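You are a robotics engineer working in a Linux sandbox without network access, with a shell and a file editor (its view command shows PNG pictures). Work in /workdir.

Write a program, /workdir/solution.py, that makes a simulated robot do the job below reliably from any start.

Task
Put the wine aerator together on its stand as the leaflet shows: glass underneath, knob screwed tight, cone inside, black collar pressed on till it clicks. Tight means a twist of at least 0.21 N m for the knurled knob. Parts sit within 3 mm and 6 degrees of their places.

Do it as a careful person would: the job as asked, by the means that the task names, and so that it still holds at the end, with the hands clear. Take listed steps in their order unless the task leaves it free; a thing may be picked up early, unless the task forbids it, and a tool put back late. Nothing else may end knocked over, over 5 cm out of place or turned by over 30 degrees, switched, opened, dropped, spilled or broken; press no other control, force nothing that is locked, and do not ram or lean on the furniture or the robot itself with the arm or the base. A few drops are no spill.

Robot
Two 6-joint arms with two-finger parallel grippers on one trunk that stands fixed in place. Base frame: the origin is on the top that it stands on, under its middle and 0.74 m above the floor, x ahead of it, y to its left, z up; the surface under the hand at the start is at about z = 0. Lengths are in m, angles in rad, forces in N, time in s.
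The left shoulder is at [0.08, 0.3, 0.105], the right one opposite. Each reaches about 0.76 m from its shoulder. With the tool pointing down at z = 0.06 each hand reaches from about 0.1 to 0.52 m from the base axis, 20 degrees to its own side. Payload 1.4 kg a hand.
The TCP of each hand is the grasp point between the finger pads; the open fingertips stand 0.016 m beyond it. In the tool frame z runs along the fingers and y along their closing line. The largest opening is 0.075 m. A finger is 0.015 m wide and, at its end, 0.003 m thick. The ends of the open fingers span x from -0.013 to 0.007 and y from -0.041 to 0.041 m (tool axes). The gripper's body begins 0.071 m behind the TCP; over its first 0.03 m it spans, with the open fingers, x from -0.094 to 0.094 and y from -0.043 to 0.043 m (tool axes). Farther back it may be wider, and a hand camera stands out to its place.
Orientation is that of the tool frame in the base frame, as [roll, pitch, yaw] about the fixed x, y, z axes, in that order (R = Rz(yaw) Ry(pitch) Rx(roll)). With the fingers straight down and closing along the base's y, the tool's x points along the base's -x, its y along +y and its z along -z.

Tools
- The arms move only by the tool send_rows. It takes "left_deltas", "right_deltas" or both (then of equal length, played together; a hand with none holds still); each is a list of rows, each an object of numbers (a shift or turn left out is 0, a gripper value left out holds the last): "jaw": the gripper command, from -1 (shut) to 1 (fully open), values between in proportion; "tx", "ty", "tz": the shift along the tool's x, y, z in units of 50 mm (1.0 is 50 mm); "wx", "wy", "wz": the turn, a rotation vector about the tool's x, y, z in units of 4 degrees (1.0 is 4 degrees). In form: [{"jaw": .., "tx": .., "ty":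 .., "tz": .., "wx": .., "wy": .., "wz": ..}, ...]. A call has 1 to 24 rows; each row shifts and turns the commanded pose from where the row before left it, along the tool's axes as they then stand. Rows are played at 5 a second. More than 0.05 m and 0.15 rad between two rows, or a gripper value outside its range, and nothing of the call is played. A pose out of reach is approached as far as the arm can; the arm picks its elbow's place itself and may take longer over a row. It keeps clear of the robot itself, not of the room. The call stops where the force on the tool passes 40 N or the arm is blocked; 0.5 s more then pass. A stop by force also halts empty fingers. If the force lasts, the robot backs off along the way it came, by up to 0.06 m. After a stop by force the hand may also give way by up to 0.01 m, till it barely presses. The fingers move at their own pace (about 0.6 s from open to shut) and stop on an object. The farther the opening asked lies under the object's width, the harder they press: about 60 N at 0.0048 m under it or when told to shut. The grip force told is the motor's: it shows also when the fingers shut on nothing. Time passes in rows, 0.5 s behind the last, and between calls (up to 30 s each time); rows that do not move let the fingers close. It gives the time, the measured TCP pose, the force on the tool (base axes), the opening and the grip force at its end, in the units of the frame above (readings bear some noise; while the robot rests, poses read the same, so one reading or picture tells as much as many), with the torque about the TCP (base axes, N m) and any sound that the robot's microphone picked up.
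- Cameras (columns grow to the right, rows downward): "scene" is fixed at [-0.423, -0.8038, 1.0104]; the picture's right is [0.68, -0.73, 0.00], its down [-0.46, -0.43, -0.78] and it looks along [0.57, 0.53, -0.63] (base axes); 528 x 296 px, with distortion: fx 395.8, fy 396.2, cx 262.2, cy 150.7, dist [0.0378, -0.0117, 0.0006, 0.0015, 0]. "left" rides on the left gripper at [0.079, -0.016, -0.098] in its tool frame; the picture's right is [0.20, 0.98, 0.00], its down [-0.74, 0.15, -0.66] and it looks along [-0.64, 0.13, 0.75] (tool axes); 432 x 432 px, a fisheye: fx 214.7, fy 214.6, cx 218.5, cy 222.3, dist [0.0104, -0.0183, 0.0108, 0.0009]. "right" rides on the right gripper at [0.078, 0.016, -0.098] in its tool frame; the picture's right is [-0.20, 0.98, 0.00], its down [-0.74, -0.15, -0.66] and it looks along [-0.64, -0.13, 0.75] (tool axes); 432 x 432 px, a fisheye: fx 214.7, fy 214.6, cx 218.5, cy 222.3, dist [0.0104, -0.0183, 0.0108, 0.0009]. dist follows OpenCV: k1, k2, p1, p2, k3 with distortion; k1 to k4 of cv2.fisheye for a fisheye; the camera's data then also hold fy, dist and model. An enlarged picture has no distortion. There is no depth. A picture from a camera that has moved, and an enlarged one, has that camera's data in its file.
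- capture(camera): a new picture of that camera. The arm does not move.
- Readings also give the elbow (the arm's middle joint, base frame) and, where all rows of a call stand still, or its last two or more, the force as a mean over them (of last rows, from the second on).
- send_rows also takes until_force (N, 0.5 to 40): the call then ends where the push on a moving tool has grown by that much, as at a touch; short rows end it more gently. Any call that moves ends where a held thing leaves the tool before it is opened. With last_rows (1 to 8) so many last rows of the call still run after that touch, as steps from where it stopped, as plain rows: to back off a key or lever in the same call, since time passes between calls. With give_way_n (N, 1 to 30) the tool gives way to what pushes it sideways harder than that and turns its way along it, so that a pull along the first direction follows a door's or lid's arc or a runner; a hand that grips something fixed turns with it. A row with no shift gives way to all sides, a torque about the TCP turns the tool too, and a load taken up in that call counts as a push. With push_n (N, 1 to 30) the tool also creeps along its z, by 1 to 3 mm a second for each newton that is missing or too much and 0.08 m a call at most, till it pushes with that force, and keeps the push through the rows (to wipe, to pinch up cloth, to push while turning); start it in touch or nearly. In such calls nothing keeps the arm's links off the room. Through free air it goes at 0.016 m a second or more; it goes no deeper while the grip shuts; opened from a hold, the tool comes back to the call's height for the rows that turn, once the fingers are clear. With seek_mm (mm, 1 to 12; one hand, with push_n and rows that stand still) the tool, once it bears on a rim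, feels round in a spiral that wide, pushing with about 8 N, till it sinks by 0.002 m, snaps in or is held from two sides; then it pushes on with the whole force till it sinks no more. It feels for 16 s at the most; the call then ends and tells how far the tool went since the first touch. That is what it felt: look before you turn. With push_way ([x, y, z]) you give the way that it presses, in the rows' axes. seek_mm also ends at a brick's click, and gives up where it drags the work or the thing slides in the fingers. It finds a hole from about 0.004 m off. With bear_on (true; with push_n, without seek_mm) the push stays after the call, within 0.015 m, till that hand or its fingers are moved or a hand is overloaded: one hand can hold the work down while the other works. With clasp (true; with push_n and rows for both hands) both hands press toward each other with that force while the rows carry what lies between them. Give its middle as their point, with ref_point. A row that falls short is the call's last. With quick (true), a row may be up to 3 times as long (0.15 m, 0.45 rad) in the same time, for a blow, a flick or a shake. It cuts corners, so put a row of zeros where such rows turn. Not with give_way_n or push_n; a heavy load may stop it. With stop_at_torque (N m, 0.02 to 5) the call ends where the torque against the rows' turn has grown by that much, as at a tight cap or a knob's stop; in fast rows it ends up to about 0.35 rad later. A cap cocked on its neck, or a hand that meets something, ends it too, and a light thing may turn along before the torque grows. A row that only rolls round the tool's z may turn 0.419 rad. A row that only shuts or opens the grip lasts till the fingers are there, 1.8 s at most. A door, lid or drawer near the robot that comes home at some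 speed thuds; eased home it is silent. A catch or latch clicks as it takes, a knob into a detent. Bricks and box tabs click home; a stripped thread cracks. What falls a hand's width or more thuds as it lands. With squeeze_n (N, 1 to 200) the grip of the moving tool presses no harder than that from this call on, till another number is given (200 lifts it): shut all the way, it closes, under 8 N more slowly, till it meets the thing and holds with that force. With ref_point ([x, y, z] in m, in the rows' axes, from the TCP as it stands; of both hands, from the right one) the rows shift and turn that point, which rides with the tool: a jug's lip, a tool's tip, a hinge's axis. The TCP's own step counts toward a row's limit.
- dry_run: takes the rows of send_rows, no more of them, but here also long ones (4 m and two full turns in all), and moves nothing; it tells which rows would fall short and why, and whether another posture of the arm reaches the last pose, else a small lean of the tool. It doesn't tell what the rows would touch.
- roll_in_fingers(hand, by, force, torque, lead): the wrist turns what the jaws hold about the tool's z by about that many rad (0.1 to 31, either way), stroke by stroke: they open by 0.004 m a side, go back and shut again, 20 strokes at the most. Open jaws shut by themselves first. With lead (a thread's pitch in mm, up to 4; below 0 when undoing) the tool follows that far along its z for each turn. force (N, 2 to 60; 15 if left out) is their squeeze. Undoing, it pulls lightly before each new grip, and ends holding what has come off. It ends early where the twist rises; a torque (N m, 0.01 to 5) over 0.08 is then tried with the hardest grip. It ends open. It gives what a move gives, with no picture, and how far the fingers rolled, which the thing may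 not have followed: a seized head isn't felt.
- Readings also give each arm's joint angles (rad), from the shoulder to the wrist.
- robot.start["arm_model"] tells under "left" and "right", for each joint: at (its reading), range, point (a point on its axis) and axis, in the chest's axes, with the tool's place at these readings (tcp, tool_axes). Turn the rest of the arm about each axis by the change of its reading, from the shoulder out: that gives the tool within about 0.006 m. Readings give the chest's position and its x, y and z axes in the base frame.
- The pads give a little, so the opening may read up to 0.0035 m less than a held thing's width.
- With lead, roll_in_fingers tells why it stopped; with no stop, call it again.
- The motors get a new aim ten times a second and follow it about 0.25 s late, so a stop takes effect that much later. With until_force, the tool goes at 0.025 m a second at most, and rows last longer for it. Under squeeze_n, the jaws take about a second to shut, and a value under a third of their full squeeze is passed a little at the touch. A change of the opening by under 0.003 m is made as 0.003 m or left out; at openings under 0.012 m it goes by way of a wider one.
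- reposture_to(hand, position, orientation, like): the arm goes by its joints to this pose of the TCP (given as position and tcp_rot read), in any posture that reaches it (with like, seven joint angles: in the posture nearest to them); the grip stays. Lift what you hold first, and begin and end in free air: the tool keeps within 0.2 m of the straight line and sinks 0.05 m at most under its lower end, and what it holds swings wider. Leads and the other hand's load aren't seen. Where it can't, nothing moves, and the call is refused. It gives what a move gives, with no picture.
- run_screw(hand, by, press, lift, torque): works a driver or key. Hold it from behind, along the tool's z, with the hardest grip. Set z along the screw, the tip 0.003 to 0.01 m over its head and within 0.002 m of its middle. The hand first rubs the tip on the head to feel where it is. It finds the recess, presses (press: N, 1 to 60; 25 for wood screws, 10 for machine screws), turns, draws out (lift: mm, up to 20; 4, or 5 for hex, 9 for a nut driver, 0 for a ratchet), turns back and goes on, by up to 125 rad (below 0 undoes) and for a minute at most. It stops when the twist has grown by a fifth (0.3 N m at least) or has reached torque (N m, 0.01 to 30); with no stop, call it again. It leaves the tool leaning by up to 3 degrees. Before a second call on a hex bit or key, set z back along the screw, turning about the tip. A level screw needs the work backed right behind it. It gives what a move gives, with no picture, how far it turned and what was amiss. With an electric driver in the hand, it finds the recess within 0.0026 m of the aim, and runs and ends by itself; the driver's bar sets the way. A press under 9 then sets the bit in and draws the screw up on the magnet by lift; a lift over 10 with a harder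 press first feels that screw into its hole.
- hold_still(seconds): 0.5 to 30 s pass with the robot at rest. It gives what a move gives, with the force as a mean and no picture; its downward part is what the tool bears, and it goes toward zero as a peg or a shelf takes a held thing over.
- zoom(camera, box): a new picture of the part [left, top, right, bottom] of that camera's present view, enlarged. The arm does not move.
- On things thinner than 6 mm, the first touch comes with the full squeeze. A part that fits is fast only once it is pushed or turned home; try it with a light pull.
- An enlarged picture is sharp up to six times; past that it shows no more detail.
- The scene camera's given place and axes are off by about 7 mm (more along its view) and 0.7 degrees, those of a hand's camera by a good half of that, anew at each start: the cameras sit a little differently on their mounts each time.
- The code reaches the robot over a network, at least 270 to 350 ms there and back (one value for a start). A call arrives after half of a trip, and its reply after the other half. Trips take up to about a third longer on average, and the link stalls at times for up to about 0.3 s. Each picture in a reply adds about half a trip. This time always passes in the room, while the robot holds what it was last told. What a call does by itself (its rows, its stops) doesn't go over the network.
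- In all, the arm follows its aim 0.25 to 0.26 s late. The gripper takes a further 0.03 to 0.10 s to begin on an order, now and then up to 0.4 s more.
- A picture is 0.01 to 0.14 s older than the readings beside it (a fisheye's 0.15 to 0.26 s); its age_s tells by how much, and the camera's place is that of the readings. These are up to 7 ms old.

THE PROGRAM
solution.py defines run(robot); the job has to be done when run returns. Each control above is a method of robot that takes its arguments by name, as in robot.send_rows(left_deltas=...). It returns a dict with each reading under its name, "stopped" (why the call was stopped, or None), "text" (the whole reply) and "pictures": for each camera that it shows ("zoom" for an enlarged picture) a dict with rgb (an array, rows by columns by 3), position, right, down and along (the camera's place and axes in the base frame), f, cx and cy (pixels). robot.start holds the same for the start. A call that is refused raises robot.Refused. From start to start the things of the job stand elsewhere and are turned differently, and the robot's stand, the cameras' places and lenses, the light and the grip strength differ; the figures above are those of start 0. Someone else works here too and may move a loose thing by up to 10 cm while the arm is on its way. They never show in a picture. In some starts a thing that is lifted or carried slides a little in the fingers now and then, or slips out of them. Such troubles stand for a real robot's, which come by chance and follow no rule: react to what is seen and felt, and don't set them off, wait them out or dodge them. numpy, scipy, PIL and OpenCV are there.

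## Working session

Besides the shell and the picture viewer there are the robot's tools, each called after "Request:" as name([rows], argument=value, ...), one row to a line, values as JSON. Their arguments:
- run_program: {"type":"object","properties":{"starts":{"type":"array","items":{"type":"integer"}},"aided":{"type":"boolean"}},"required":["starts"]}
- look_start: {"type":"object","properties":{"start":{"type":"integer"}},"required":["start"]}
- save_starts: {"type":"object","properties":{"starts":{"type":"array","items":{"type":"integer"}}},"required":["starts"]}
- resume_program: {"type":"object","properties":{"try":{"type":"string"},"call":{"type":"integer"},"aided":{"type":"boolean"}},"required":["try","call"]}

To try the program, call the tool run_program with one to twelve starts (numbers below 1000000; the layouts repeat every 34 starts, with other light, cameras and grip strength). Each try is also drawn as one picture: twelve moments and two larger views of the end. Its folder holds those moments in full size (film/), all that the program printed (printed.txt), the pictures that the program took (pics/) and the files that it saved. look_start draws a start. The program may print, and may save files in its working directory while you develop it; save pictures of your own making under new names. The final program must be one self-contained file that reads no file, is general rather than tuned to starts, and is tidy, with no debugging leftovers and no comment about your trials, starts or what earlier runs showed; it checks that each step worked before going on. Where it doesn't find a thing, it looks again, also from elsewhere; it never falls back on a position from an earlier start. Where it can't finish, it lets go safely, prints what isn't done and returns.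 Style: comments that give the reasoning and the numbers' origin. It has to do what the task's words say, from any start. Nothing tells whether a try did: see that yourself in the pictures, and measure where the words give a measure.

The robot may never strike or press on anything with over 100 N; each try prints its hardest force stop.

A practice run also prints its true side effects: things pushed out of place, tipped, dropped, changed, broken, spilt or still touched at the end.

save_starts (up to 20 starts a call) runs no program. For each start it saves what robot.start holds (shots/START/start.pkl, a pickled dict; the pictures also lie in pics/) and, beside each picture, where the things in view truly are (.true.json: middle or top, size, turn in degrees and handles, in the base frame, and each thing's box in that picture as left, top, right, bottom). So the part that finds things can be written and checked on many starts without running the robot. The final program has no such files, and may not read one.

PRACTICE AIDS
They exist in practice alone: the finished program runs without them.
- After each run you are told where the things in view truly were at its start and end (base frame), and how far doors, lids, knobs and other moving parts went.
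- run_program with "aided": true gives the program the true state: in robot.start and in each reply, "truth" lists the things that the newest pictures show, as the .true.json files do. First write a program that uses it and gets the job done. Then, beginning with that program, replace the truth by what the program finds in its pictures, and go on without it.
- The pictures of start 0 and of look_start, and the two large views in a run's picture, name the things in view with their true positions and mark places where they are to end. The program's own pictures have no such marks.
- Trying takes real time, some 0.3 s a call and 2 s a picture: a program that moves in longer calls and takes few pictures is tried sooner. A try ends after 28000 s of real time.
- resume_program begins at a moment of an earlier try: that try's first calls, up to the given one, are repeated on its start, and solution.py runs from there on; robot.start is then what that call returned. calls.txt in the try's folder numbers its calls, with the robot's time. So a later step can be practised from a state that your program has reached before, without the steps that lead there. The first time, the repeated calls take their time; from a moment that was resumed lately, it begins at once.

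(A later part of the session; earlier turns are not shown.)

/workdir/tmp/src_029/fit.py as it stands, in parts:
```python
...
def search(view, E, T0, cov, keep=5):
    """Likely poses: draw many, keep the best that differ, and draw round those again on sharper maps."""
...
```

Request:
run_program(starts=[0,1,2,3,4,5,6,7,8,9,10,11], aided=true)

```text
start 0: the program ran to its end; ended at 616 s after 314 calls; force stops 0; side effects: none; picture: runs/030_start0/film.png
truly, at the start (base frame, m): slate base middle [0.355, 0.024, 0.03], turned -62.0 degrees; drip dish middle [0.272, 0.314, 0.009], turned 172.0 degrees; small tasting glass middle [0.368, -0.24, 0.037], turned -19.0 degrees; square column middle [0.171, 0.145, 0.01], turned 90.0 degrees; wooden arm middle [0.175, -0.076, 0.008], turned -15.0 degrees; aerator body middle [0.202, -0.16, 0.043], turned -178.0 degrees; spreader cone middle [0.561, -0.203, 0.023], turned 127.0 degrees; sediment sieve middle [0.348, -0.128, 0.012], turned 177.0 degrees; knurled knob middle [0.112, 0.18, 0.011], turned -41.0 degrees; pouring collar middle [0.414, -0.45, 0.022], turned -85.0 degrees; wine aerator leaflet middle [0.573, 0.307, 0.133], turned -91.0 degrees
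truly, at the end (base frame, m): slate base middle [0.355, 0.024, 0.03], turned -62.0 degrees; drip dish middle [0.373, -0.012, 0.029], turned 129.0 degrees; small tasting glass middle [0.374, -0.012, 0.061], turned 8.0 degrees; square column middle [0.332, 0.067, 0.1], turned -62.0 degrees; wooden arm middle [0.355, 0.024, 0.157], turned -62.0 degrees; aerator body middle [0.202, -0.16, 0.043], turned -178.0 degrees; spreader cone middle [0.561, -0.203, 0.023], turned 127.0 degrees; sediment sieve middle [0.348, -0.128, 0.012], turned 177.0 degrees; knurled knob middle [0.116, 0.194, 0.011], turned -23.0 degrees; pouring collar middle [0.414, -0.45, 0.022], turned -85.0 degrees
Trouble: the fingers shut to 0 mm on the knob
Trouble: the fingers shut to 0 mm on the knob
Trouble: the fingers shut to 0 mm on the knob
Trouble: the fingers shut to 1 mm on the knob
Trouble: the fingers shut to 0 mm on the knob
314  616s cpu  38 DONE ['dish', 'glass', 'column', 'arm']

start 1: the program ran to its end; ended at 1991 s after 864 calls; force stops 0; side effects: none; picture: runs/030_start1/film.png
truly, at the start (base frame, m): slate base middle [0.216, -0.221, 0.03], turned 55.0 degrees; drip dish middle [0.092, -0.086, 0.009], turned 3.0 degrees; small tasting glass middle [0.666, -0.433, 0.037], turned 134.0 degrees; square column middle [0.142, -0.001, 0.01], turned 144.0 degrees; wooden arm middle [0.215, 0.064, 0.008], turned -59.0 degrees; aerator body middle [0.472, -0.173, 0.043], turned 5.0 degrees; spreader cone middle [0.369, -0.143, 0.023], turned 68.0 degrees; sediment sieve middle [0.553, -0.228, 0.012], turned 155.0 degrees; knurled knob middle [0.323, -0.088, 0.011], turned -133.0 degrees; pouring collar middle [0.491, -0.018, 0.022], turned 166.0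 degrees; wine aerator leaflet middle [0.388, 0.286, 0.133], turned -45.0 degrees
truly, at the end (base frame, m): slate base middle [0.194, -0.213, 0.03], turned 68.0 degrees; drip dish middle [0.209, -0.176, 0.029], turned 35.0 degrees; small tasting glass middle [0.212, -0.175, 0.061], turned 137.0 degrees; square column middle [0.176, -0.259, 0.1], turned -112.0 degrees; wooden arm middle [0.193, -0.213, 0.158], turned 69.0 degrees; aerator body middle [0.208, -0.175, 0.159], turned -13.0 degrees; spreader cone middle [0.208, -0.175, 0.192], turned 46.0 degrees; sediment sieve middle [0.208, -0.174, 0.237], turned 168.0 degrees; knurled knob middle [0.176, -0.258, 0.178], turned -159.0 degrees; pouring collar middle [0.208, -0.174, 0.216], turned 148.0 degrees; wine aerator leaflet middle [0.388, 0.286, 0.133], turned -45.0 degrees
Trouble: the dish is not where it was
Trouble: the fingers shut to 0 mm on the knob
862 1981s cpu  99 seated? sieve [0.3 0.2 0.3] [-0.1  0.   0. ]
864 1991s cpu  99 DONE ['dish', 'glass', 'column', 'arm', 'knob', 'body', 'cone', 'collar', 'sieve']

start 2: the program ran to its end; ended at 2012 s after 884 calls; force stops 0; side effects: none; picture: runs/030_start2/film.png
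truly, at the start (base frame, m): slate base middle [0.379, -0.008, 0.03], turned -113.0 degrees; drip dish middle [0.395, 0.273, 0.009], turned 125.0 degrees; small tasting glass middle [0.234, -0.03, 0.037], turned -146.0 degrees; square column middle [0.304, 0.265, 0.01], turned 79.0 degrees; wooden arm middle [0.102, 0.128, 0.008], turned 133.0 degrees; aerator body middle [0.417, -0.373, 0.043], turned 73.0 degrees; spreader cone middle [0.344, -0.174, 0.023], turned 169.0 degrees; sediment sieve middle [0.464, -0.254, 0.012], turned 127.0 degrees; knurled knob middle [0.418, 0.164, 0.011], turned -24.0 degrees; pouring collar middle [0.168, -0.291, 0.022], turned 147.0 degrees; wine aerator leaflet middle [0.625, 0.308, 0.133], turned -89.0 degrees
truly, at the end (base frame, m): slate base middle [0.377, -0.008, 0.03], turned -115.0 degrees; drip dish middle [0.361, -0.044, 0.029], turned 86.0 degrees; small tasting glass middle [0.362, -0.044, 0.061], turned -174.0 degrees; square column middle [0.398, 0.037, 0.1], turned -25.0 degrees; wooden arm middle [0.377, -0.008, 0.158], turned -115.0 degrees; aerator body middle [0.36, -0.045, 0.159], turned 133.0 degrees; spreader cone middle [0.36, -0.046, 0.192], turned 174.0 degrees; sediment sieve middle [0.36, -0.045, 0.237], turned 155.0 degrees; knurled knob middle [0.397, 0.037, 0.178], turned -49.0 degrees; pouring collar middle [0.359, -0.045, 0.216], turned 126.0 degrees
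Trouble: the glass is not where it was
Trouble: the column stands on the rim of its seat
882 2002s cpu 112 seated? sieve [ 0.   0.2 -0.2] [-0.1 -0.3  0. ]
884 2012s cpu 112 DONE ['dish', 'glass', 'column', 'arm', 'knob', 'body', 'cone', 'collar', 'sieve']

start 3: the program ran to its end; ended at 1629 s after 689 calls; force stops 0; side effects: none; picture: runs/030_start3/film.png
truly, at the start (base frame, m): slate base middle [0.175, 0.039, 0.03], turned -90.0 degrees; drip dish middle [0.371, 0.154, 0.009], turned -173.0 degrees; small tasting glass middle [0.36, -0.301, 0.037], turned -81.0 degrees; square column middle [0.261, 0.284, 0.01], turned 128.0 degrees; wooden arm middle [0.37, 0.297, 0.008], turned -98.0 degrees; aerator body middle [0.3, -0.102, 0.043], turned -141.0 degrees; spreader cone middle [0.286, -0.257, 0.023], turned 11.0 degrees; sediment sieve middle [0.214, -0.418, 0.012], turned 107.0 degrees; knurled knob middle [0.246, -0.188, 0.011], turned -121.0 degrees; pouring collar middle [0.39, -0.073, 0.022], turned 154.0 degrees; wine aerator leaflet middle [0.642, 0.263, 0.133], turned -85.0 degrees
truly, at the end (base frame, m): slate base middle [0.175, 0.039, 0.03], turned -90.0 degrees; drip dish middle [0.176, -0.001, 0.029], turned 140.0 degrees; small tasting glass middle [0.177, 0.001, 0.061], turned -12.0 degrees; square column middle [0.176, 0.089, 0.1], turned 0.0 degrees; wooden arm middle [0.176, 0.039, 0.158], turned -90.0 degrees; aerator body middle [0.175, -0.002, 0.159], turned -120.0 degrees; spreader cone middle [0.176, -0.003, 0.192], turned 19.0 degrees; sediment sieve middle [0.175, -0.002, 0.237], turned -81.0 degrees; knurled knob middle [0.176, 0.088, 0.178], turned -173.0 degrees; pouring collar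 middle [0.175, -0.002, 0.216], turned -170.0 degrees
687 1619s cpu  87 seated? sieve [-0.3 -0.3  0.1] [-0.1 -0.1  0. ]
689 1629s cpu  87 DONE ['dish', 'glass', 'column', 'arm', 'knob', 'body', 'cone', 'collar', 'sieve']

start 4: the program ran to its end; ended at 1401 s after 759 calls; force stops 0; side effects: none; picture: runs/030_start4/film.png
truly, at the start (base frame, m): slate base middle [0.199, -0.025, 0.03], turned -18.0 degrees; drip dish middle [0.427, 0.238, 0.009], turned 130.0 degrees; small tasting glass middle [0.364, 0.045, 0.037], turned 154.0 degrees; square column middle [0.154, 0.219, 0.01], turned 107.0 degrees; wooden arm middle [0.259, 0.234, 0.008], turned -99.0 degrees; aerator body middle [0.438, -0.174, 0.043], turned -66.0 degrees; spreader cone middle [0.293, -0.184, 0.023], turned -3.0 degrees; sediment sieve middle [0.572, -0.2, 0.012], turned 13.0 degrees; knurled knob middle [0.379, 0.116, 0.011], turned 64.0 degrees; pouring collar middle [0.359, -0.077, 0.022], turned -157.0 degrees; wine aerator leaflet middle [0.636, 0.292, 0.133], turned -98.0 degrees
truly, at the end (base frame, m): slate base middle [0.199, -0.025, 0.03], turned -18.0 degrees; drip dish middle [0.238, -0.038, 0.029], turned 73.0 degrees; small tasting glass middle [0.24, -0.04, 0.061], turned 132.0 degrees; square column middle [0.461, 0.279, 0.01], turned 46.0 degrees; wooden arm middle [0.259, 0.234, 0.008], turned -99.0 degrees; aerator body middle [0.438, -0.174, 0.043], turned -66.0 degrees; spreader cone middle [0.293, -0.184, 0.023], turned -3.0 degrees; sediment sieve middle [0.572, -0.2, 0.012], turned 13.0 degrees; knurled knob middle [0.379, 0.116, 0.011], turned 64.0 degrees; pouring collar middle [0.359, -0.077, 0.022], turned -157.0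 degrees
Trouble: the column stands on the rim of its seat
Trouble: the column stands on the rim of its seat
Trouble: the column stands on the rim of its seat
Trouble: the column stands on the rim of its seat
      fit777@757 left column q=0.52 m=5.8 n=267 move [ 1.2 -0.9 -6.3 -0.1 -0.2  2. ] vs truth [-8.  9. -1.]
759 1401s cpu 123 DONE ['dish', 'glass']

start 5: the program ran to its end; ended at 1612 s after 718 calls; force stops 0; side effects: none; picture: runs/030_start5/film.png
truly, at the start (base frame, m): slate base middle [0.319, -0.006, 0.03], turned -1.0 degrees; drip dish middle [0.372, 0.372, 0.009], turned 138.0 degrees; small tasting glass middle [0.434, -0.308, 0.037], turned -79.0 degrees; square column middle [0.256, 0.236, 0.01], turned 87.0 degrees; wooden arm middle [0.066, 0.14, 0.008], turned -177.0 degrees; aerator body middle [0.271, -0.14, 0.043], turned -12.0 degrees; spreader cone middle [0.394, -0.392, 0.023], turned 148.0 degrees; sediment sieve middle [0.2, -0.238, 0.012], turned -145.0 degrees; knurled knob middle [0.131, 0.012, 0.011], turned -49.0 degrees; pouring collar middle [0.359, -0.126, 0.022], turned -87.0 degrees; wine aerator leaflet middle [0.581, 0.33, 0.133], turned -84.0 degrees
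truly, at the end (base frame, m): slate base middle [0.319, -0.006, 0.03], turned -1.0 degrees; drip dish middle [0.359, -0.007, 0.029], turned 79.0 degrees; small tasting glass middle [0.36, -0.007, 0.061], turned -42.0 degrees; square column middle [0.27, -0.005, 0.1], turned -91.0 degrees; wooden arm middle [0.319, -0.007, 0.158], turned -2.0 degrees; aerator body middle [0.36, -0.009, 0.159], turned 8.0 degrees; spreader cone middle [0.36, -0.009, 0.192], turned -157.0 degrees; sediment sieve middle [0.36, -0.009, 0.237], turned -113.0 degrees; knurled knob middle [0.27, -0.005, 0.178], turned -85.0 degrees; pouring collar middle [0.36, -0.009, 0.216], turned -64.0 degrees; wine aerator leaflet middle [0.581, 0.33, 0.133], turned -84.0 degrees
Trouble: the arm is not where it was
716 1602s cpu  86 seated? sieve [-0.1 -0.2  0.1] [-0.   0.2  0. ]
718 1612s cpu  86 DONE ['dish', 'glass', 'column', 'arm', 'knob', 'body', 'cone', 'collar', 'sieve']

start 6: the program ran to its end; ended at 1683 s after 725 calls; force stops 0; side effects: none; picture: runs/030_start6/film.png
truly, at the start (base frame, m): slate base middle [0.238, -0.046, 0.03], turned -167.0 degrees; drip dish middle [0.312, 0.097, 0.009], turned 52.0 degrees; small tasting glass middle [0.226, -0.224, 0.037], turned -66.0 degrees; square column middle [0.269, 0.285, 0.01], turned 124.0 degrees; wooden arm middle [0.431, 0.009, 0.008], turned 66.0 degrees; aerator body middle [0.267, -0.453, 0.043], turned 64.0 degrees; spreader cone middle [0.333, -0.163, 0.023], turned 50.0 degrees; sediment sieve middle [0.406, -0.145, 0.012], turned -177.0 degrees; knurled knob middle [0.362, 0.188, 0.011], turned -64.0 degrees; pouring collar middle [0.501, -0.297, 0.022], turned -13.0 degrees; wine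 aerator leaflet middle [0.629, 0.23, 0.133], turned -82.0 degrees
truly, at the end (base frame, m): slate base middle [0.238, -0.046, 0.03], turned -168.0 degrees; drip dish middle [0.199, -0.055, 0.029], turned 23.0 degrees; small tasting glass middle [0.199, -0.058, 0.061], turned -67.0 degrees; square column middle [0.286, -0.035, 0.1], turned -77.0 degrees; wooden arm middle [0.238, -0.046, 0.158], turned -168.0 degrees; aerator body middle [0.198, -0.055, 0.159], turned 162.0 degrees; sediment sieve middle [0.197, -0.056, 0.237], turned -168.0 degrees; knurled knob middle [0.285, -0.036, 0.178], turned -80.0 degrees; pouring collar middle [0.197, -0.055, 0.216], turned 52.0 degrees; wine aerator leaflet middle [0.629, 0.23, 0.133], turned -82.0 degrees
Trouble: the column is not where it was
723 1673s cpu  90 seated? sieve [ 0.1 -0.1 -0. ] [-0.3 -0.1  0. ]
725 1683s cpu  90 DONE ['dish', 'glass', 'column', 'arm', 'knob', 'body', 'cone', 'collar', 'sieve']

start 7: the program ran to its end; ended at 1732 s after 727 calls; force stops 0; side effects: none; picture: runs/030_start7/film.png
truly, at the start (base frame, m): slate base middle [0.281, -0.061, 0.03], turned 147.0 degrees; drip dish middle [0.47, 0.02, 0.009], turned -118.0 degrees; small tasting glass middle [0.353, -0.227, 0.037], turned -79.0 degrees; square column middle [0.26, 0.133, 0.01], turned 90.0 degrees; wooden arm middle [0.341, 0.166, 0.008], turned -90.0 degrees; aerator body middle [0.519, -0.305, 0.043], turned -54.0 degrees; spreader cone middle [0.223, -0.239, 0.023], turned 68.0 degrees; sediment sieve middle [0.48, -0.173, 0.012], turned 37.0 degrees; knurled knob middle [0.126, 0.069, 0.011], turned -112.0 degrees; pouring collar middle [0.229, -0.452, 0.022], turned -46.0 degrees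; wine aerator leaflet middle [0.657, 0.101, 0.133], turned -93.0 degrees
truly, at the end (base frame, m): slate base middle [0.281, -0.062, 0.03], turned 147.0 degrees; drip dish middle [0.248, -0.04, 0.029], turned -13.0 degrees; small tasting glass middle [0.249, -0.038, 0.061], turned -33.0 degrees; square column middle [0.322, -0.088, 0.1], turned -123.0 degrees; wooden arm middle [0.281, -0.061, 0.158], turned 147.0 degrees; aerator body middle [0.247, -0.039, 0.159], turned 7.0 degrees; spreader cone middle [0.248, -0.039, 0.192], turned 76.0 degrees; sediment sieve middle [0.246, -0.038, 0.237], turned 77.0 degrees; knurled knob middle [0.322, -0.088, 0.178], turned -166.0 degrees; pouring collar middle [0.246, -0.038, 0.216], turned 28.0 degrees
725 1722s cpu  83 seated? sieve [ 0.5 -0.1  1.2] [ 0.2 -0.1 -0. ]
727 1732s cpu  83 DONE ['dish', 'glass', 'column', 'arm', 'knob', 'body', 'cone', 'collar', 'sieve']

start 8: the program ran to its end; ended at 1618 s after 683 calls; force stops 0; side effects: none; picture: runs/030_start8/film.png
truly, at the start (base frame, m): slate base middle [0.275, 0.017, 0.03], turned -70.0 degrees; drip dish middle [0.432, 0.452, 0.009], turned 110.0 degrees; small tasting glass middle [0.443, 0.008, 0.037], turned -134.0 degrees; square column middle [0.257, 0.333, 0.01], turned 98.0 degrees; wooden arm middle [0.435, 0.271, 0.008], turned 109.0 degrees; aerator body middle [0.515, -0.095, 0.043], turned 114.0 degrees; spreader cone middle [0.173, -0.236, 0.023], turned 130.0 degrees; sediment sieve middle [0.427, -0.236, 0.012], turned 26.0 degrees; knurled knob middle [0.467, 0.163, 0.011], turned 73.0 degrees; pouring collar middle [0.418, -0.13, 0.022], turned 119.0 degrees; wine aerator leaflet middle [0.621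, 0.397, 0.133], turned -93.0 degrees
truly, at the end (base frame, m): slate base middle [0.275, 0.017, 0.03], turned -69.0 degrees; drip dish middle [0.289, -0.02, 0.029], turned 31.0 degrees; small tasting glass middle [0.29, -0.018, 0.061], turned -118.0 degrees; square column middle [0.257, 0.063, 0.1], turned -69.0 degrees; wooden arm middle [0.274, 0.017, 0.158], turned -70.0 degrees; aerator body middle [0.288, -0.022, 0.159], turned 141.0 degrees; sediment sieve middle [0.289, -0.022, 0.237], turned 70.0 degrees; knurled knob middle [0.257, 0.062, 0.178], turned 30.0 degrees; pouring collar middle [0.288, -0.023, 0.216], turned 140.0 degrees
681 1608s cpu  85 seated? sieve [-0.1 -0.3  0.3] [-0.   0.1  0. ]
683 1618s cpu  85 DONE ['dish', 'glass', 'column', 'arm', 'knob', 'body', 'cone', 'collar', 'sieve']

start 9: the program ran to its end; ended at 1769 s after 782 calls; force stops 0; side effects: none; picture: runs/030_start9/film.png
truly, at the start (base frame, m): slate base middle [0.322, -0.259, 0.03], turned 84.0 degrees; drip dish middle [0.459, -0.222, 0.009], turned -101.0 degrees; small tasting glass middle [0.136, -0.226, 0.037], turned 168.0 degrees; square column middle [0.244, 0.065, 0.01], turned 79.0 degrees; wooden arm middle [0.118, 0.013, 0.008], turned -97.0 degrees; aerator body middle [0.141, -0.377, 0.043], turned -137.0 degrees; spreader cone middle [0.189, -0.608, 0.023], turned -179.0 degrees; sediment sieve middle [0.349, -0.433, 0.012], turned -152.0 degrees; knurled knob middle [0.46, 0.037, 0.011], turned 30.0 degrees; pouring collar middle [0.336, -0.079, 0.022], turned 176.0 degrees; wine aerator leaflet middle [0.654, -0.028, 0.133], turned -86.0 degrees
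truly, at the end (base frame, m): slate base middle [0.322, -0.259, 0.03], turned 84.0 degrees; drip dish middle [0.326, -0.219, 0.029], turned -97.0 degrees; small tasting glass middle [0.326, -0.218, 0.061], turned -146.0 degrees; square column middle [0.317, -0.308, 0.1], turned -96.0 degrees; wooden arm middle [0.322, -0.259, 0.158], turned 84.0 degrees; aerator body middle [0.327, -0.218, 0.159], turned -6.0 degrees; sediment sieve middle [0.328, -0.217, 0.237], turned -116.0 degrees; knurled knob middle [0.317, -0.307, 0.178], turned -33.0 degrees; pouring collar middle [0.327, -0.217, 0.216], turned 153.0 degrees
780 1759s cpu  99 seated? sieve [ 0. -0.  0.] [ 0.1  0.2 -0. ]
782 1769s cpu  99 DONE ['dish', 'glass', 'column', 'arm', 'knob', 'body', 'cone', 'collar', 'sieve']

start 10: the program ran to its end; ended at 2010 s after 903 calls; force stops 0; side effects: none; picture: runs/030_start10/film.png
truly, at the start (base frame, m): slate base middle [0.232, 0.084, 0.03], turned 140.0 degrees; drip dish middle [0.597, 0.273, 0.009], turned -2.0 degrees; small tasting glass middle [0.342, -0.139, 0.037], turned -63.0 degrees; square column middle [0.261, 0.295, 0.01], turned 70.0 degrees; wooden arm middle [0.424, 0.229, 0.008], turned -174.0 degrees; aerator body middle [0.283, -0.077, 0.043], turned 0.0 degrees; spreader cone middle [-0.005, -0.179, 0.023], turned 23.0 degrees; sediment sieve middle [0.175, -0.097, 0.012], turned 138.0 degrees; knurled knob middle [0.477, 0.117, 0.011], turned 12.0 degrees; pouring collar middle [0.382, -0.003, 0.022], turned 139.0 degrees; wine aerator leaflet middle [0.658, -0.01, 0.133], turned -146.0 degrees
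truly, at the end (base frame, m): slate base middle [0.232, 0.084, 0.03], turned 140.0 degrees; drip dish middle [0.202, 0.109, 0.029], turned -31.0 degrees; small tasting glass middle [0.203, 0.109, 0.061], turned -30.0 degrees; square column middle [0.27, 0.051, 0.1], turned -40.0 degrees; wooden arm middle [0.232, 0.084, 0.158], turned 139.0 degrees; aerator body middle [0.201, 0.11, 0.159], turned 31.0 degrees; sediment sieve middle [0.2, 0.111, 0.237], turned -159.0 degrees; knurled knob middle [0.269, 0.052, 0.178], turned -32.0 degrees; pouring collar middle [0.2, 0.111, 0.216], turned 172.0 degrees
Trouble: the column stands on the rim of its seat
Trouble: the column stands on the rim of its seat
901 1999s cpu 112 seated? sieve [0.  0.1 0.3] [-0.2 -0.   0. ]
903 2009s cpu 112 DONE ['dish', 'glass', 'column', 'arm', 'knob', 'body', 'cone', 'collar', 'sieve']

start 11: the program ran to its end; ended at 561 s after 287 calls; force stops 0; side effects: none; picture: runs/030_start11/film.png
truly, at the start (base frame, m): slate base middle [0.346, -0.102, 0.03], turned 82.0 degrees; drip dish middle [0.369, 0.323, 0.009], turned 151.0 degrees; small tasting glass middle [0.383, -0.351, 0.037], turned 71.0 degrees; square column middle [0.242, 0.148, 0.01], turned 92.0 degrees; wooden arm middle [0.099, 0.05, 0.008], turned -100.0 degrees; aerator body middle [0.141, -0.462, 0.043], turned 73.0 degrees; spreader cone middle [0.252, -0.425, 0.023], turned 160.0 degrees; sediment sieve middle [0.482, -0.226, 0.012], turned -97.0 degrees; knurled knob middle [0.447, 0.104, 0.011], turned -65.0 degrees; pouring collar middle [0.158, -0.106, 0.022], turned 23.0 degrees; wine aerator leaflet middle [0.635, 0.077, 0.133], turned -98.0 degrees
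truly, at the end (base frame, m): slate base middle [0.346, -0.102, 0.03], turned 82.0 degrees; drip dish middle [0.352, -0.063, 0.029], turned 114.0 degrees; small tasting glass middle [0.355, -0.063, 0.061], turned 112.0 degrees; square column middle [0.339, -0.151, 0.1], turned -8.0 degrees; wooden arm middle [0.346, -0.102, 0.157], turned 82.0 degrees; aerator body middle [0.141, -0.462, 0.043], turned 73.0 degrees; spreader cone middle [0.252, -0.425, 0.023], turned 160.0 degrees; sediment sieve middle [0.482, -0.226, 0.012], turned -97.0 degrees; knurled knob middle [0.209, 0.324, 0.016], turned -48.0 degrees; pouring collar middle [0.158, -0.106, 0.022], turned 23.0 degrees; wine aerator leaflet middle [0.635, 0.077, 0.133], turned -98.0 degrees
Trouble: the right arm stopped: stopped in row 9 (right hand): the held thing left the tool; the commanded pose is now the measure
                                                                   ^^^^^^^^^^^^^^^^^^^^^^^^^^^^^
RuntimeError: tumbled
```

```bash
cd /workdir
sed -n '/plan knob/,$p' runs/030_start0/log.txt | head -42 | cut -c1-150; echo; grep -h "MOVED" runs/030_start*/log.txt | cut -c1-110 | head -50
```

```text
223  416s cpu  29 plan knob 0.5 right False
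      fit129@230 right knob q=0.39 m=4.2 n=378 move [-1.2  2.9  6.9  0.9  0.7  0.1] vs truth [-8.  3.  7.]
      fit130@232 right knob q=0.42 m=1.6 n=498 move [-0.8  0.2  0.9  0.1  0.5  0. ] vs truth [-8. -0.  1.]
   TEXT 233 right hand out of reach, approached as far as the arm can: row 5 (row 5: the arm would meet the robot's body; short by 0.016 m and 0.035 r
      fit131@234 right knob q=0.42 m=0.2 n=519 move [-0.1  0.2  0.2  0.   0.2 -0. ] vs truth [-7. -0.  0.]
   TEXT 235 right hand out of reach, approached as far as the arm can: row 1 (row 1: the arm would meet the robot's body; short by 0.013 m and 0.017 r
      fit132@236 right knob q=0.40 m=0.1 n=556 move [-0.1  0.  -0.1 -0.   0.1  0. ] vs truth [-7. -0.  0.]
   TEXT 237 right hand out of reach, approached as far as the arm can: row 1 (row 1: the arm would meet the robot's body; short by 0.011 m and 0.017 r
      fit133@238 right knob q=0.41 m=0.1 n=558 move [-0.1 -0.1  0.   0.   0.1  0. ] vs truth [-7. -1.  0.]
Trouble: the fingers shut to 0 mm on the knob
241  464s cpu  30 plan knob 0.9 right False
      fit134@244 right knob q=0.41 m=0.7 n=421 move [ 1.7  0.8 -0.2  0.   0.2 -0.1] vs truth [-6. -1.  0.]
      fit135@246 right knob q=0.40 m=4.1 n=502 move [-2.1  0.2  0.2  0.   0.1  0.1] vs truth [-9. -1.  0.]
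   TEXT 247 right hand out of reach, approached as far as the arm can: row 5 (row 5: the arm would meet the robot's body; short by 0.014 m and 0.035 r
      fit136@248 right knob q=0.45 m=0.2 n=516 move [-0.2  0.3  0.1  0.1  0.1  0. ] vs truth [-8. -1.  0.]
   TEXT 249 right hand out of reach, approached as far as the arm can: row 1 (row 1: the arm would meet the robot's body; short by 0.013 m and 0.017 r
      fit137@250 right knob q=0.44 m=0.1 n=555 move [-0.   0.3 -0.1  0.   0.1 -0. ] vs truth [-8. -1.  0.]
   TEXT 251 right hand out of reach, approached as far as the arm can: row 1 (row 1: the arm would meet the robot's body; short by 0.012 m and 0.017 r
      fit138@252 right knob q=0.45 m=0.0 n=559 move [ 0.   0.1  0.   0.   0.1 -0. ] vs truth [-7. -1.  0.]
Trouble: the fingers shut to 0 mm on the knob
255  492s cpu  32 plan knob 1.2 right False
      fit139@258 right knob q=0.37 m=10.3 n=425 move [ 3.1  7.3 -0.5  0.1  0.3 -0.3] vs truth [-6. -2. -0.]
      fit140@260 right knob q=0.40 m=1.9 n=495 move [-0.1  2.   0.2  0.   0.2  0. ] vs truth [-8. -2.  0.]
   TEXT 261 right hand out of reach, approached as far as the arm can: row 5 (row 5: the arm would meet the robot's body; short by 0.013 m and 0.035 r
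      fit141@262 right knob q=0.44 m=2.9 n=511 move [-1.5  1.1  0.  -0.   0.1  0.1] vs truth [-9. -2.  0.]
   TEXT 263 right hand out of reach, approached as far as the arm can: row 1 (row 1: the arm would meet the robot's body; short by 0.012 m and 0.017 r
      fit142@264 right knob q=0.45 m=0.2 n=560 move [-0.1  0.2 -0.  -0.1  0.1  0. ] vs truth [-8. -2.  0.]
   TEXT 265 right hand out of reach, approached as far as the arm can: row 1 (row 1: the arm would meet the robot's body; short by 0.012 m and 0.017 r
      fit143@266 right knob q=0.45 m=0.1 n=563 move [-0.1  0.2 -0.1 -0.1  0.1 -0. ] vs truth [-8. -2.  0.]
Trouble: the fingers shut to 0 mm on the knob
269  519s cpu  33 plan knob 1.5 right False
      fit144@272 right knob q=0.37 m=5.6 n=408 move [ 2.9  5.5 -0.3 -0.2  0.  -0.2] vs truth [-6. -2.  0.]
      fit145@274 right knob q=0.40 m=1.0 n=496 move [-0.4  0.7  0.4 -0.3 -0.   0. ] vs truth [-8. -3.  1.]
   TEXT 275 right hand out of reach, approached as far as the arm can: row 2 (row 2: the arm would meet the robot's body; short by 0.006 m and 0.035 r
      fit146@276 right knob q=0.39 m=2.3 n=521 move [-0.7  0.3 -0.2 -0.3  0.   0.1] vs truth [-8. -3. -0.]
   TEXT 277 right hand out of reach, approached as far as the arm can: row 1 (row 1: the arm would meet the robot's body; short by 0.012 m and 0.017 r
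      fit147@278 right knob q=0.39 m=0.5 n=521 move [-0.   0.5 -0.2 -0.2  0.   0. ] vs truth [-8. -2.  0.]
   TEXT 279 right hand out of reach, approached as far as the arm can: row 1 (row 1: the arm would meet the robot's body; short by 0.011 m and 0.017 r
      fit148@280 right knob q=0.40 m=0.1 n=519 move [ 0.   0.1  0.  -0.2  0.   0. ] vs truth [-8. -2.  0.]
Trouble: the fingers shut to 1 mm on the knob
283  546s cpu  35 plan knob 1.8 right False
      fit149@286 right knob q=0.40 m=0.1 n=419 move [ 0.4  0.1 -0.5 -0.1  0.1 -0. ] vs truth [-7. -2. -0.]

   MOVED 119 dish [0.092, -0.086, 0.009] -> [0.002, -0.131, 0.009] 3.0 0.0 tilt 0
   MOVED 568 column [0.185, -0.261, 0.1] -> [0.182, -0.259, 0.1] -127.0 -128.0 tilt 1
   MOVED 664 base [0.21, -0.22, 0.03] -> [0.194, -0.213, 0.03] 50.0 68.0 tilt 0
   MOVED 664 dish [0.236, -0.189, 0.029] -> [0.209, -0.176, 0.029] 17.0 35.0 tilt 0
   MOVED 664 glass [0.239, -0.189, 0.061] -> [0.212, -0.175, 0.061] 119.0 137.0 tilt 0
   MOVED 664 column [0.178, -0.258, 0.1] -> [0.175, -0.26, 0.1] -129.0 -112.0 tilt 0
   MOVED 664 arm [0.209, -0.22, 0.158] -> [0.192, -0.214, 0.158] 51.0 70.0 tilt 0
   MOVED 674 column [0.176, -0.26, 0.1] -> [0.175, -0.259, 0.107] -113.0 -111.0 tilt 0
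   MOVED 674 arm [0.194, -0.214, 0.158] -> [0.192, -0.213, 0.165] 68.0 70.0 tilt 0
   MOVED 675 column [0.175, -0.259, 0.107] -> [0.175, -0.26, 0.1] -111.0 -111.0 tilt 0
   MOVED 675 arm [0.192, -0.213, 0.165] -> [0.193, -0.214, 0.158] 70.0 70.0 tilt 0
   MOVED 136 glass [0.234, -0.03, 0.037] -> [0.241, 0.027, 0.037] -146.0 -147.0 tilt 0
   MOVED 137 glass [0.241, 0.027, 0.037] -> [0.245, 0.057, 0.037] -147.0 -145.0 tilt 0
   MOVED 234 arm [0.066, 0.14, 0.008] -> [0.16, 0.143, 0.008] -177.0 -177.0 tilt 0
   MOVED 142 column [0.269, 0.285, 0.01] -> [0.182, 0.31, 0.01] 124.0 97.0 tilt 90
```

```bash
cd /workdir && for s in 4 2 10; do echo == $s; grep -E "line up column|down column|plan column|Trouble" runs/030_start$s/log.txt | cut -c1-3,18-120 | head -26; done
```

```text
== 4
151 plan column 6.8 left False
173 line up column [-0.1 -2.5  0.8] [-3.9  0.6  0.7]
177 line up column [1.  0.2 0.1] [-0.2 -0.1 -0.1]
179 line up column [ 0.4 -0.5  0.7] [-0.3 -0.3 -0.4]
181 down column 33.0 [ 0.3  0.5 37.8] [-0.4  0.2  0.7]
185 line up column [ 0.5 -1.7  1.5] [-0.6  0.   0.1]
189 line up column [-0.1  0.2 -0.6] [ 0.1 -0.1  0. ]
191 down column 33.0 [ 0.5 -0.2 37.9] [-0.6 -0.   0.4]
195 line up column [ 0.4 -0.5  0.2] [-0.3  0.2  0.2]
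197 down column 33.0 [ 0.3  0.2 38.5] [-0.5 -0.   0.5]
201 line up column [ 1.2 -0.6  0.5] [-0.3 -0.   0.2]
205 line up column [-0.   0.4 -0.2] [-0.1  0.1  0. ]
207 down column 33.0 [-0.1 -1.1 37.6] [-0.3  0.2  0.5]
211 line up column [ 1.1 -1.6  1.4] [-0.4 -0.3  0.1]
215 line up column [-0.8  0.5 -0.4] [0.  0.1 0.1]
217 line up column [-0.2  0.3 -0.7] [ 0.1 -0.1 -0.4]
219 down column 33.0 [-0.  -1.5 39. ] [-0.7  0.1 -0.1]
223 line up column [-0.9  0.6 -0.7] [-0.1  0.1  0.2]
227 line up column [ 0.3 -1.5  0.8] [-0.2  0.1  0.1]
229 line up column [-0.7  0.1 -0.9] [ 0.2  0.  -0.1]
231 down column 33.0 [ 2.  -1.3 37.8] [-0.7 -0.2  0.1]
235 line up column [-0.9  0.1 -0.1] [-0.2  0.   0.3]
239 line up column [-0.4  0.2 -0.7] [0.1 0.1 0.1]
241 down column 33.0 [ 1.7 -1.4 40.1] [-0.9 -0.2  0.5]
245 line up column [ 1.  -0.7  0.4] [-0.5 -0.1  0.1]
249 line up column [0.8 0.  0.1] [-0.   0.   0.2]
== 2
Tros is not where it was
187 plan column 3.9 left False
212 line up column [ 2.2 -1.9  3.6] [-0.7 -0.2  0. ]
216 line up column [0.8 0.1 1.8] [-0.1 -0.2  0. ]
218 down column 33.0 [ 2.4 -1.8 38.3] [-0.4 -0.7  0.2]
222 line up column [ 0.3 -0.9  1.9] [-0.3 -0.2 -0.2]
226 line up column [-0.5  0.7 -0.5] [-0.1 -0.   0. ]
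228 line up column [-0.7  0.4 -1.3] [ 0.2  0.1 -0. ]
230 down column 33.0 [ 0.8 -0.8 36.3] [-0.3 -0.4  0.2]
234 line up column [ 0.5  0.  -0.1] [-0.  -0.2  0.1]
236 down column 33.0 [ 1.4 -0.9 38.1] [-0.4 -0.6  0.1]
240 line up column [ 0.6 -0.   0.1] [ 0.1 -0.1 -0.1]
242 down column 33.0 [ 1.9 -1.1 36.5] [-0.4 -0.5  0.1]
246 line up column [ 0.4  0.2 -0.5] [-0.1 -0.1  0.1]
248 down column 33.0 [ 2.3 -0.9 37.4] [-0.5 -0.6  0.1]
252 line up column [ 0.5 -1.9  0.6] [-0.2  0.  -0.3]
256 line up column [-0.9  0.7 -1. ] [ 0.2  0.  -0.1]
258 line up column [ 0.7  1.  -0.5] [ 0.1 -0.   0.1]
260 line up column [ 0.6 -0.4  0.1] [-0.2 -0.1 -0. ]
262 down column 33.0 [ 2.7 -1.9 38.7] [-0.6 -0.8 -0.1]
266 line up column [-0.4 -0.6  0. ] [ 0.1 -0.  -0.2]
268 down column 33.0 [ 2.7 -2.7 39.8] [-0.7 -0.8  0.1]
272 line up column [-0.7  0.2 -0.3] [ 0.1  0.1 -0.2]
274 down column 33.0 [ 1.6 -1.1 36.9] [-0.4 -0.7 -0.1]
Tromn stands on the rim of its seat
275 plan column 3.0 left False
== 10
184 plan column 12.1 left True
207 plan column 7.3 left False
230 line up column [ 0.8 -1.   3.2] [ 0.1 -0.2  0.1]
234 line up column [-1.1 -2.1  0.4] [-0.1  0.1 -0.3]
236 line up column [ 0.3  0.8 -1. ] [ 0.   0.1 -0.1]
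238 line up column [0.5 1.  1.1] [-0.1 -0.1  0.1]
240 down column 33.0 [ 1.3 -2.3 37.7] [-0.6 -0.4 -0.1]
244 line up column [ 0.7 -0.4  1. ] [-0.1 -0.   0.2]
248 line up column [-0.3  0.1  0.8] [-0.  -0.1  0.1]
250 down column 33.0 [ 2.1 -1.9 38.1] [-0.6 -0.5 -0. ]
254 line up column [ 0.2 -0.2  1.6] [-0.1 -0.   0. ]
256 down column 33.0 [ 1.9 -0.8 38.5] [-0.4 -0.3  0.3]
260 line up column [ 0.1 -0.4 -0.3] [0.1 0.1 0.1]
262 down column 33.0 [ 2.1 -0.8 36.2] [-0.2 -0.5  0.2]
266 line up column [ 0.2  1.  -0.5] [ 0.1 -0.1  0. ]
270 line up column [ 0.4  0.  -0.1] [-0.1  0.1 -0.1]
272 down column 33.0 [ 0.5 -1.1 36.4] [-0.3 -0.  -0. ]
276 line up column [ 0.6 -0.6 -0.2] [-0.  -0.1  0.3]
280 line up column [-0.8 -1.  -0.9] [ 0.   0.2 -0.1]
282 line up column [-0.5 -0.7  0.3] [-0.1  0.1 -0.2]
284 line up column [ 0.2  0.7 -2.7] [0.2 0.2 0. ]
286 down column 33.0 [ 1.9 -0.5 37.3] [-0.2 -0.6  0. ]
290 line up column [0.9 0.1 1.6] [-0.1 -0.2 -0. ]
294 line up column [-0.3  0.  -1. ] [ 0.1  0.1 -0.1]
296 down column 33.0 [ 4. -5. 40.] [-1.1 -0.8 -0. ]
300 line up column [ 1.1 -0.6  1. ] [-0.2 -0.2  0.1]
```

```bash
cd /workdir && cat > st.py <<'E'
"""st.py run: per start and part: number of tries at the rim (f = first step heights), time"""
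import re,sys,glob,collections
for p in sorted(glob.glob('runs/%s_*/log.txt'%sys.argv[1]),key=lambda p:int(p.split('start')[1].split('/')[0])):
    n=collections.Counter(); u=collections.Counter(); prev=None; last=''; st=0; tw=[]; pr=0
    for l in open(p):
        m=re.search(r'(line up|down) (\w+)',l)
        if m:
            if m[1]=='down' and prev!=('down',m[2]): n[m[2]]+=1
            if m[1]=='line up': u[m[2]]+=1
            prev=(m[1],m[2])
        if ' stroke ' in l: st+=1; last=l.split('stroke')[1].strip()
        if ' press ' in l: pr=l.split('press')[1].split()[0]
    print(p.split('/')[1][4:],' '.join('%s %d/%d'%(k[:4],n[k],u[k]) for k in n),'| strokes',st,last,'| press',pr)
E
python st.py 030; for s in 1 2 7; do echo == $s; grep -E " step | stroke " runs/030_start$s/log.txt | tail -16 | cut -c1-3,18-90; done
```

```text
start0 dish 1/1 glas 1/1 colu 1/4 arm 1/4 | strokes 0  | press 0
start1 dish 1/2 glas 1/2 colu 1/2 arm 1/2 knob 1/2 body 1/1 cone 1/1 coll 1/3 siev 1/2 | strokes 39 True 145.5 13 0.4 | press 12
start2 dish 1/4 glas 1/3 colu 12/24 arm 1/3 knob 2/5 body 1/4 cone 1/1 coll 2/7 siev 1/2 | strokes 23 True 145.4 43 0.35 | press 12
start3 dish 1/2 glas 1/3 colu 4/7 arm 1/5 knob 4/9 body 1/2 cone 1/1 coll 1/10 siev 1/2 | strokes 22 True 146.4 -27 0.39 | press 12
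start4 dish 1/1 glas 1/1 colu 48/119 | strokes 0  | press 0
start5 dish 1/1 glas 1/2 colu 4/11 arm 1/3 knob 2/3 body 1/2 cone 1/2 coll 1/3 siev 1/5 | strokes 22 True 146.1 -27 0.34 | press 16
start6 dish 1/2 glas 1/2 colu 1/4 arm 1/5 knob 1/1 body 1/3 cone 1/4 coll 1/5 siev 1/2 | strokes 23 True 145.2 33 0.32 | press 20
start7 dish 1/1 glas 1/3 colu 3/10 arm 1/6 knob 1/1 body 1/2 cone 1/2 coll 1/5 siev 1/2 | strokes 22 True 145.4 -47 0.35 | press 24
start8 dish 1/2 glas 1/4 colu 1/6 arm 1/4 knob 1/4 body 1/4 cone 1/1 coll 1/5 siev 1/2 | strokes 23 True 146.0 43 0.34 | press 20
start9 dish 1/5 glas 3/14 colu 1/1 arm 1/3 knob 1/1 body 1/6 cone 1/1 coll 1/3 siev 1/2 | strokes 24 True 147.5 -17 0.34 | press 16
start10 dish 1/2 glas 2/6 colu 17/32 arm 1/3 knob 4/8 body 1/3 cone 1/2 coll 1/2 siev 1/2 | strokes 24 True 147.0 33 0.43 | press 20
start11 dish 1/2 glas 1/1 colu 2/3 arm 1/3 | strokes 0  | press 0
== 1
658    step -10 -0.03 [0.1, 0.3, 8.2]
659    step -20 0.09 [0.7, -2.8, 10.8]
660    step -30 0.01 [-0.8, 0.5, 7.2]
661 stroke True 145.6 -27 0.09
668    step 20 -0.06 [0.4, 5.7, 0.1]
669    step 10 -0.03 [0.1, 5.3, 0.5]
670    step 0 -0.01 [-1.5, 3.9, -0.1]
671    step -10 -0.02 [0.6, 0.4, 1.4]
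672    step -20 -0.03 [-1.8, 3.8, 0.2]
673    step -30 0.07 [-0.8, 2.0, 0.6]
674 stroke True 145.4 -27 0.07
700    step 20 0.21 [-1.3, 1.8, 4.4]
703 stroke True 145.4 23 0.21
710    step 20 0.24 [-1.3, 0.8, 10.5]
713    step 10 0.4 [-2.5, 3.9, 9.6]
716 stroke True 145.5 13 0.4
== 2
649    step -40 0.04 [-3.5, 1.1, 4.5]
650    step -50 -0.03 [-1.3, 0.4, 5.6]
651 stroke True 146.0 -47 0.06
659    step 40 0.01 [1.6, -2.3, 9.8]
660    step 30 0.0 [1.1, 0.1, 8.3]
661    step 20 0.01 [-0.9, -0.1, 6.7]
662    step 10 0.03 [0.7, -1.3, 7.9]
663    step 0 0.03 [-1.5, 0.2, 5.2]
664    step -10 -0.02 [-0.7, 0.1, 5.7]
665    step -20 -0.02 [0.2, -1.5, 5.8]
666    step -30 0.15 [-2.8, -0.3, 4.4]
669    step -40 0.33 [-2.2, -2.5, 4.4]
672    step -50 0.32 [-2.1, -1.0, 4.3]
675 stroke True 145.6 -47 0.33
683    step 40 0.35 [-0.3, -0.6, 9.4]
686 stroke True 145.4 43 0.35
== 7
525    step -20 0.02 [-0.3, 0.0, 7.7]
526    step -30 -0.05 [1.2, 1.1, 8.8]
527    step -40 0.01 [-0.8, 0.1, 7.0]
528    step -50 0.03 [0.3, 1.4, 7.1]
529 stroke True 145.8 -47 0.04
537    step 40 0.06 [-0.8, -1.0, 4.8]
538    step 30 0.01 [-1.3, -0.6, 5.8]
539    step 20 0.07 [-0.5, -0.1, 5.8]
540    step 10 0.05 [1.2, 0.3, 7.9]
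541    step 0 0.0 [-0.6, -0.2, 7.3]
542    step -10 0.03 [1.2, -0.6, 8.3]
543    step -20 0.01 [-0.3, 0.1, 7.1]
544    step -30 0.17 [-0.1, -1.4, 8.2]
547    step -40 0.28 [0.4, -0.8, 6.8]
550    step -50 0.35 [0.4, -0.8, 7.4]
553 stroke True 145.4 -47 0.35
```

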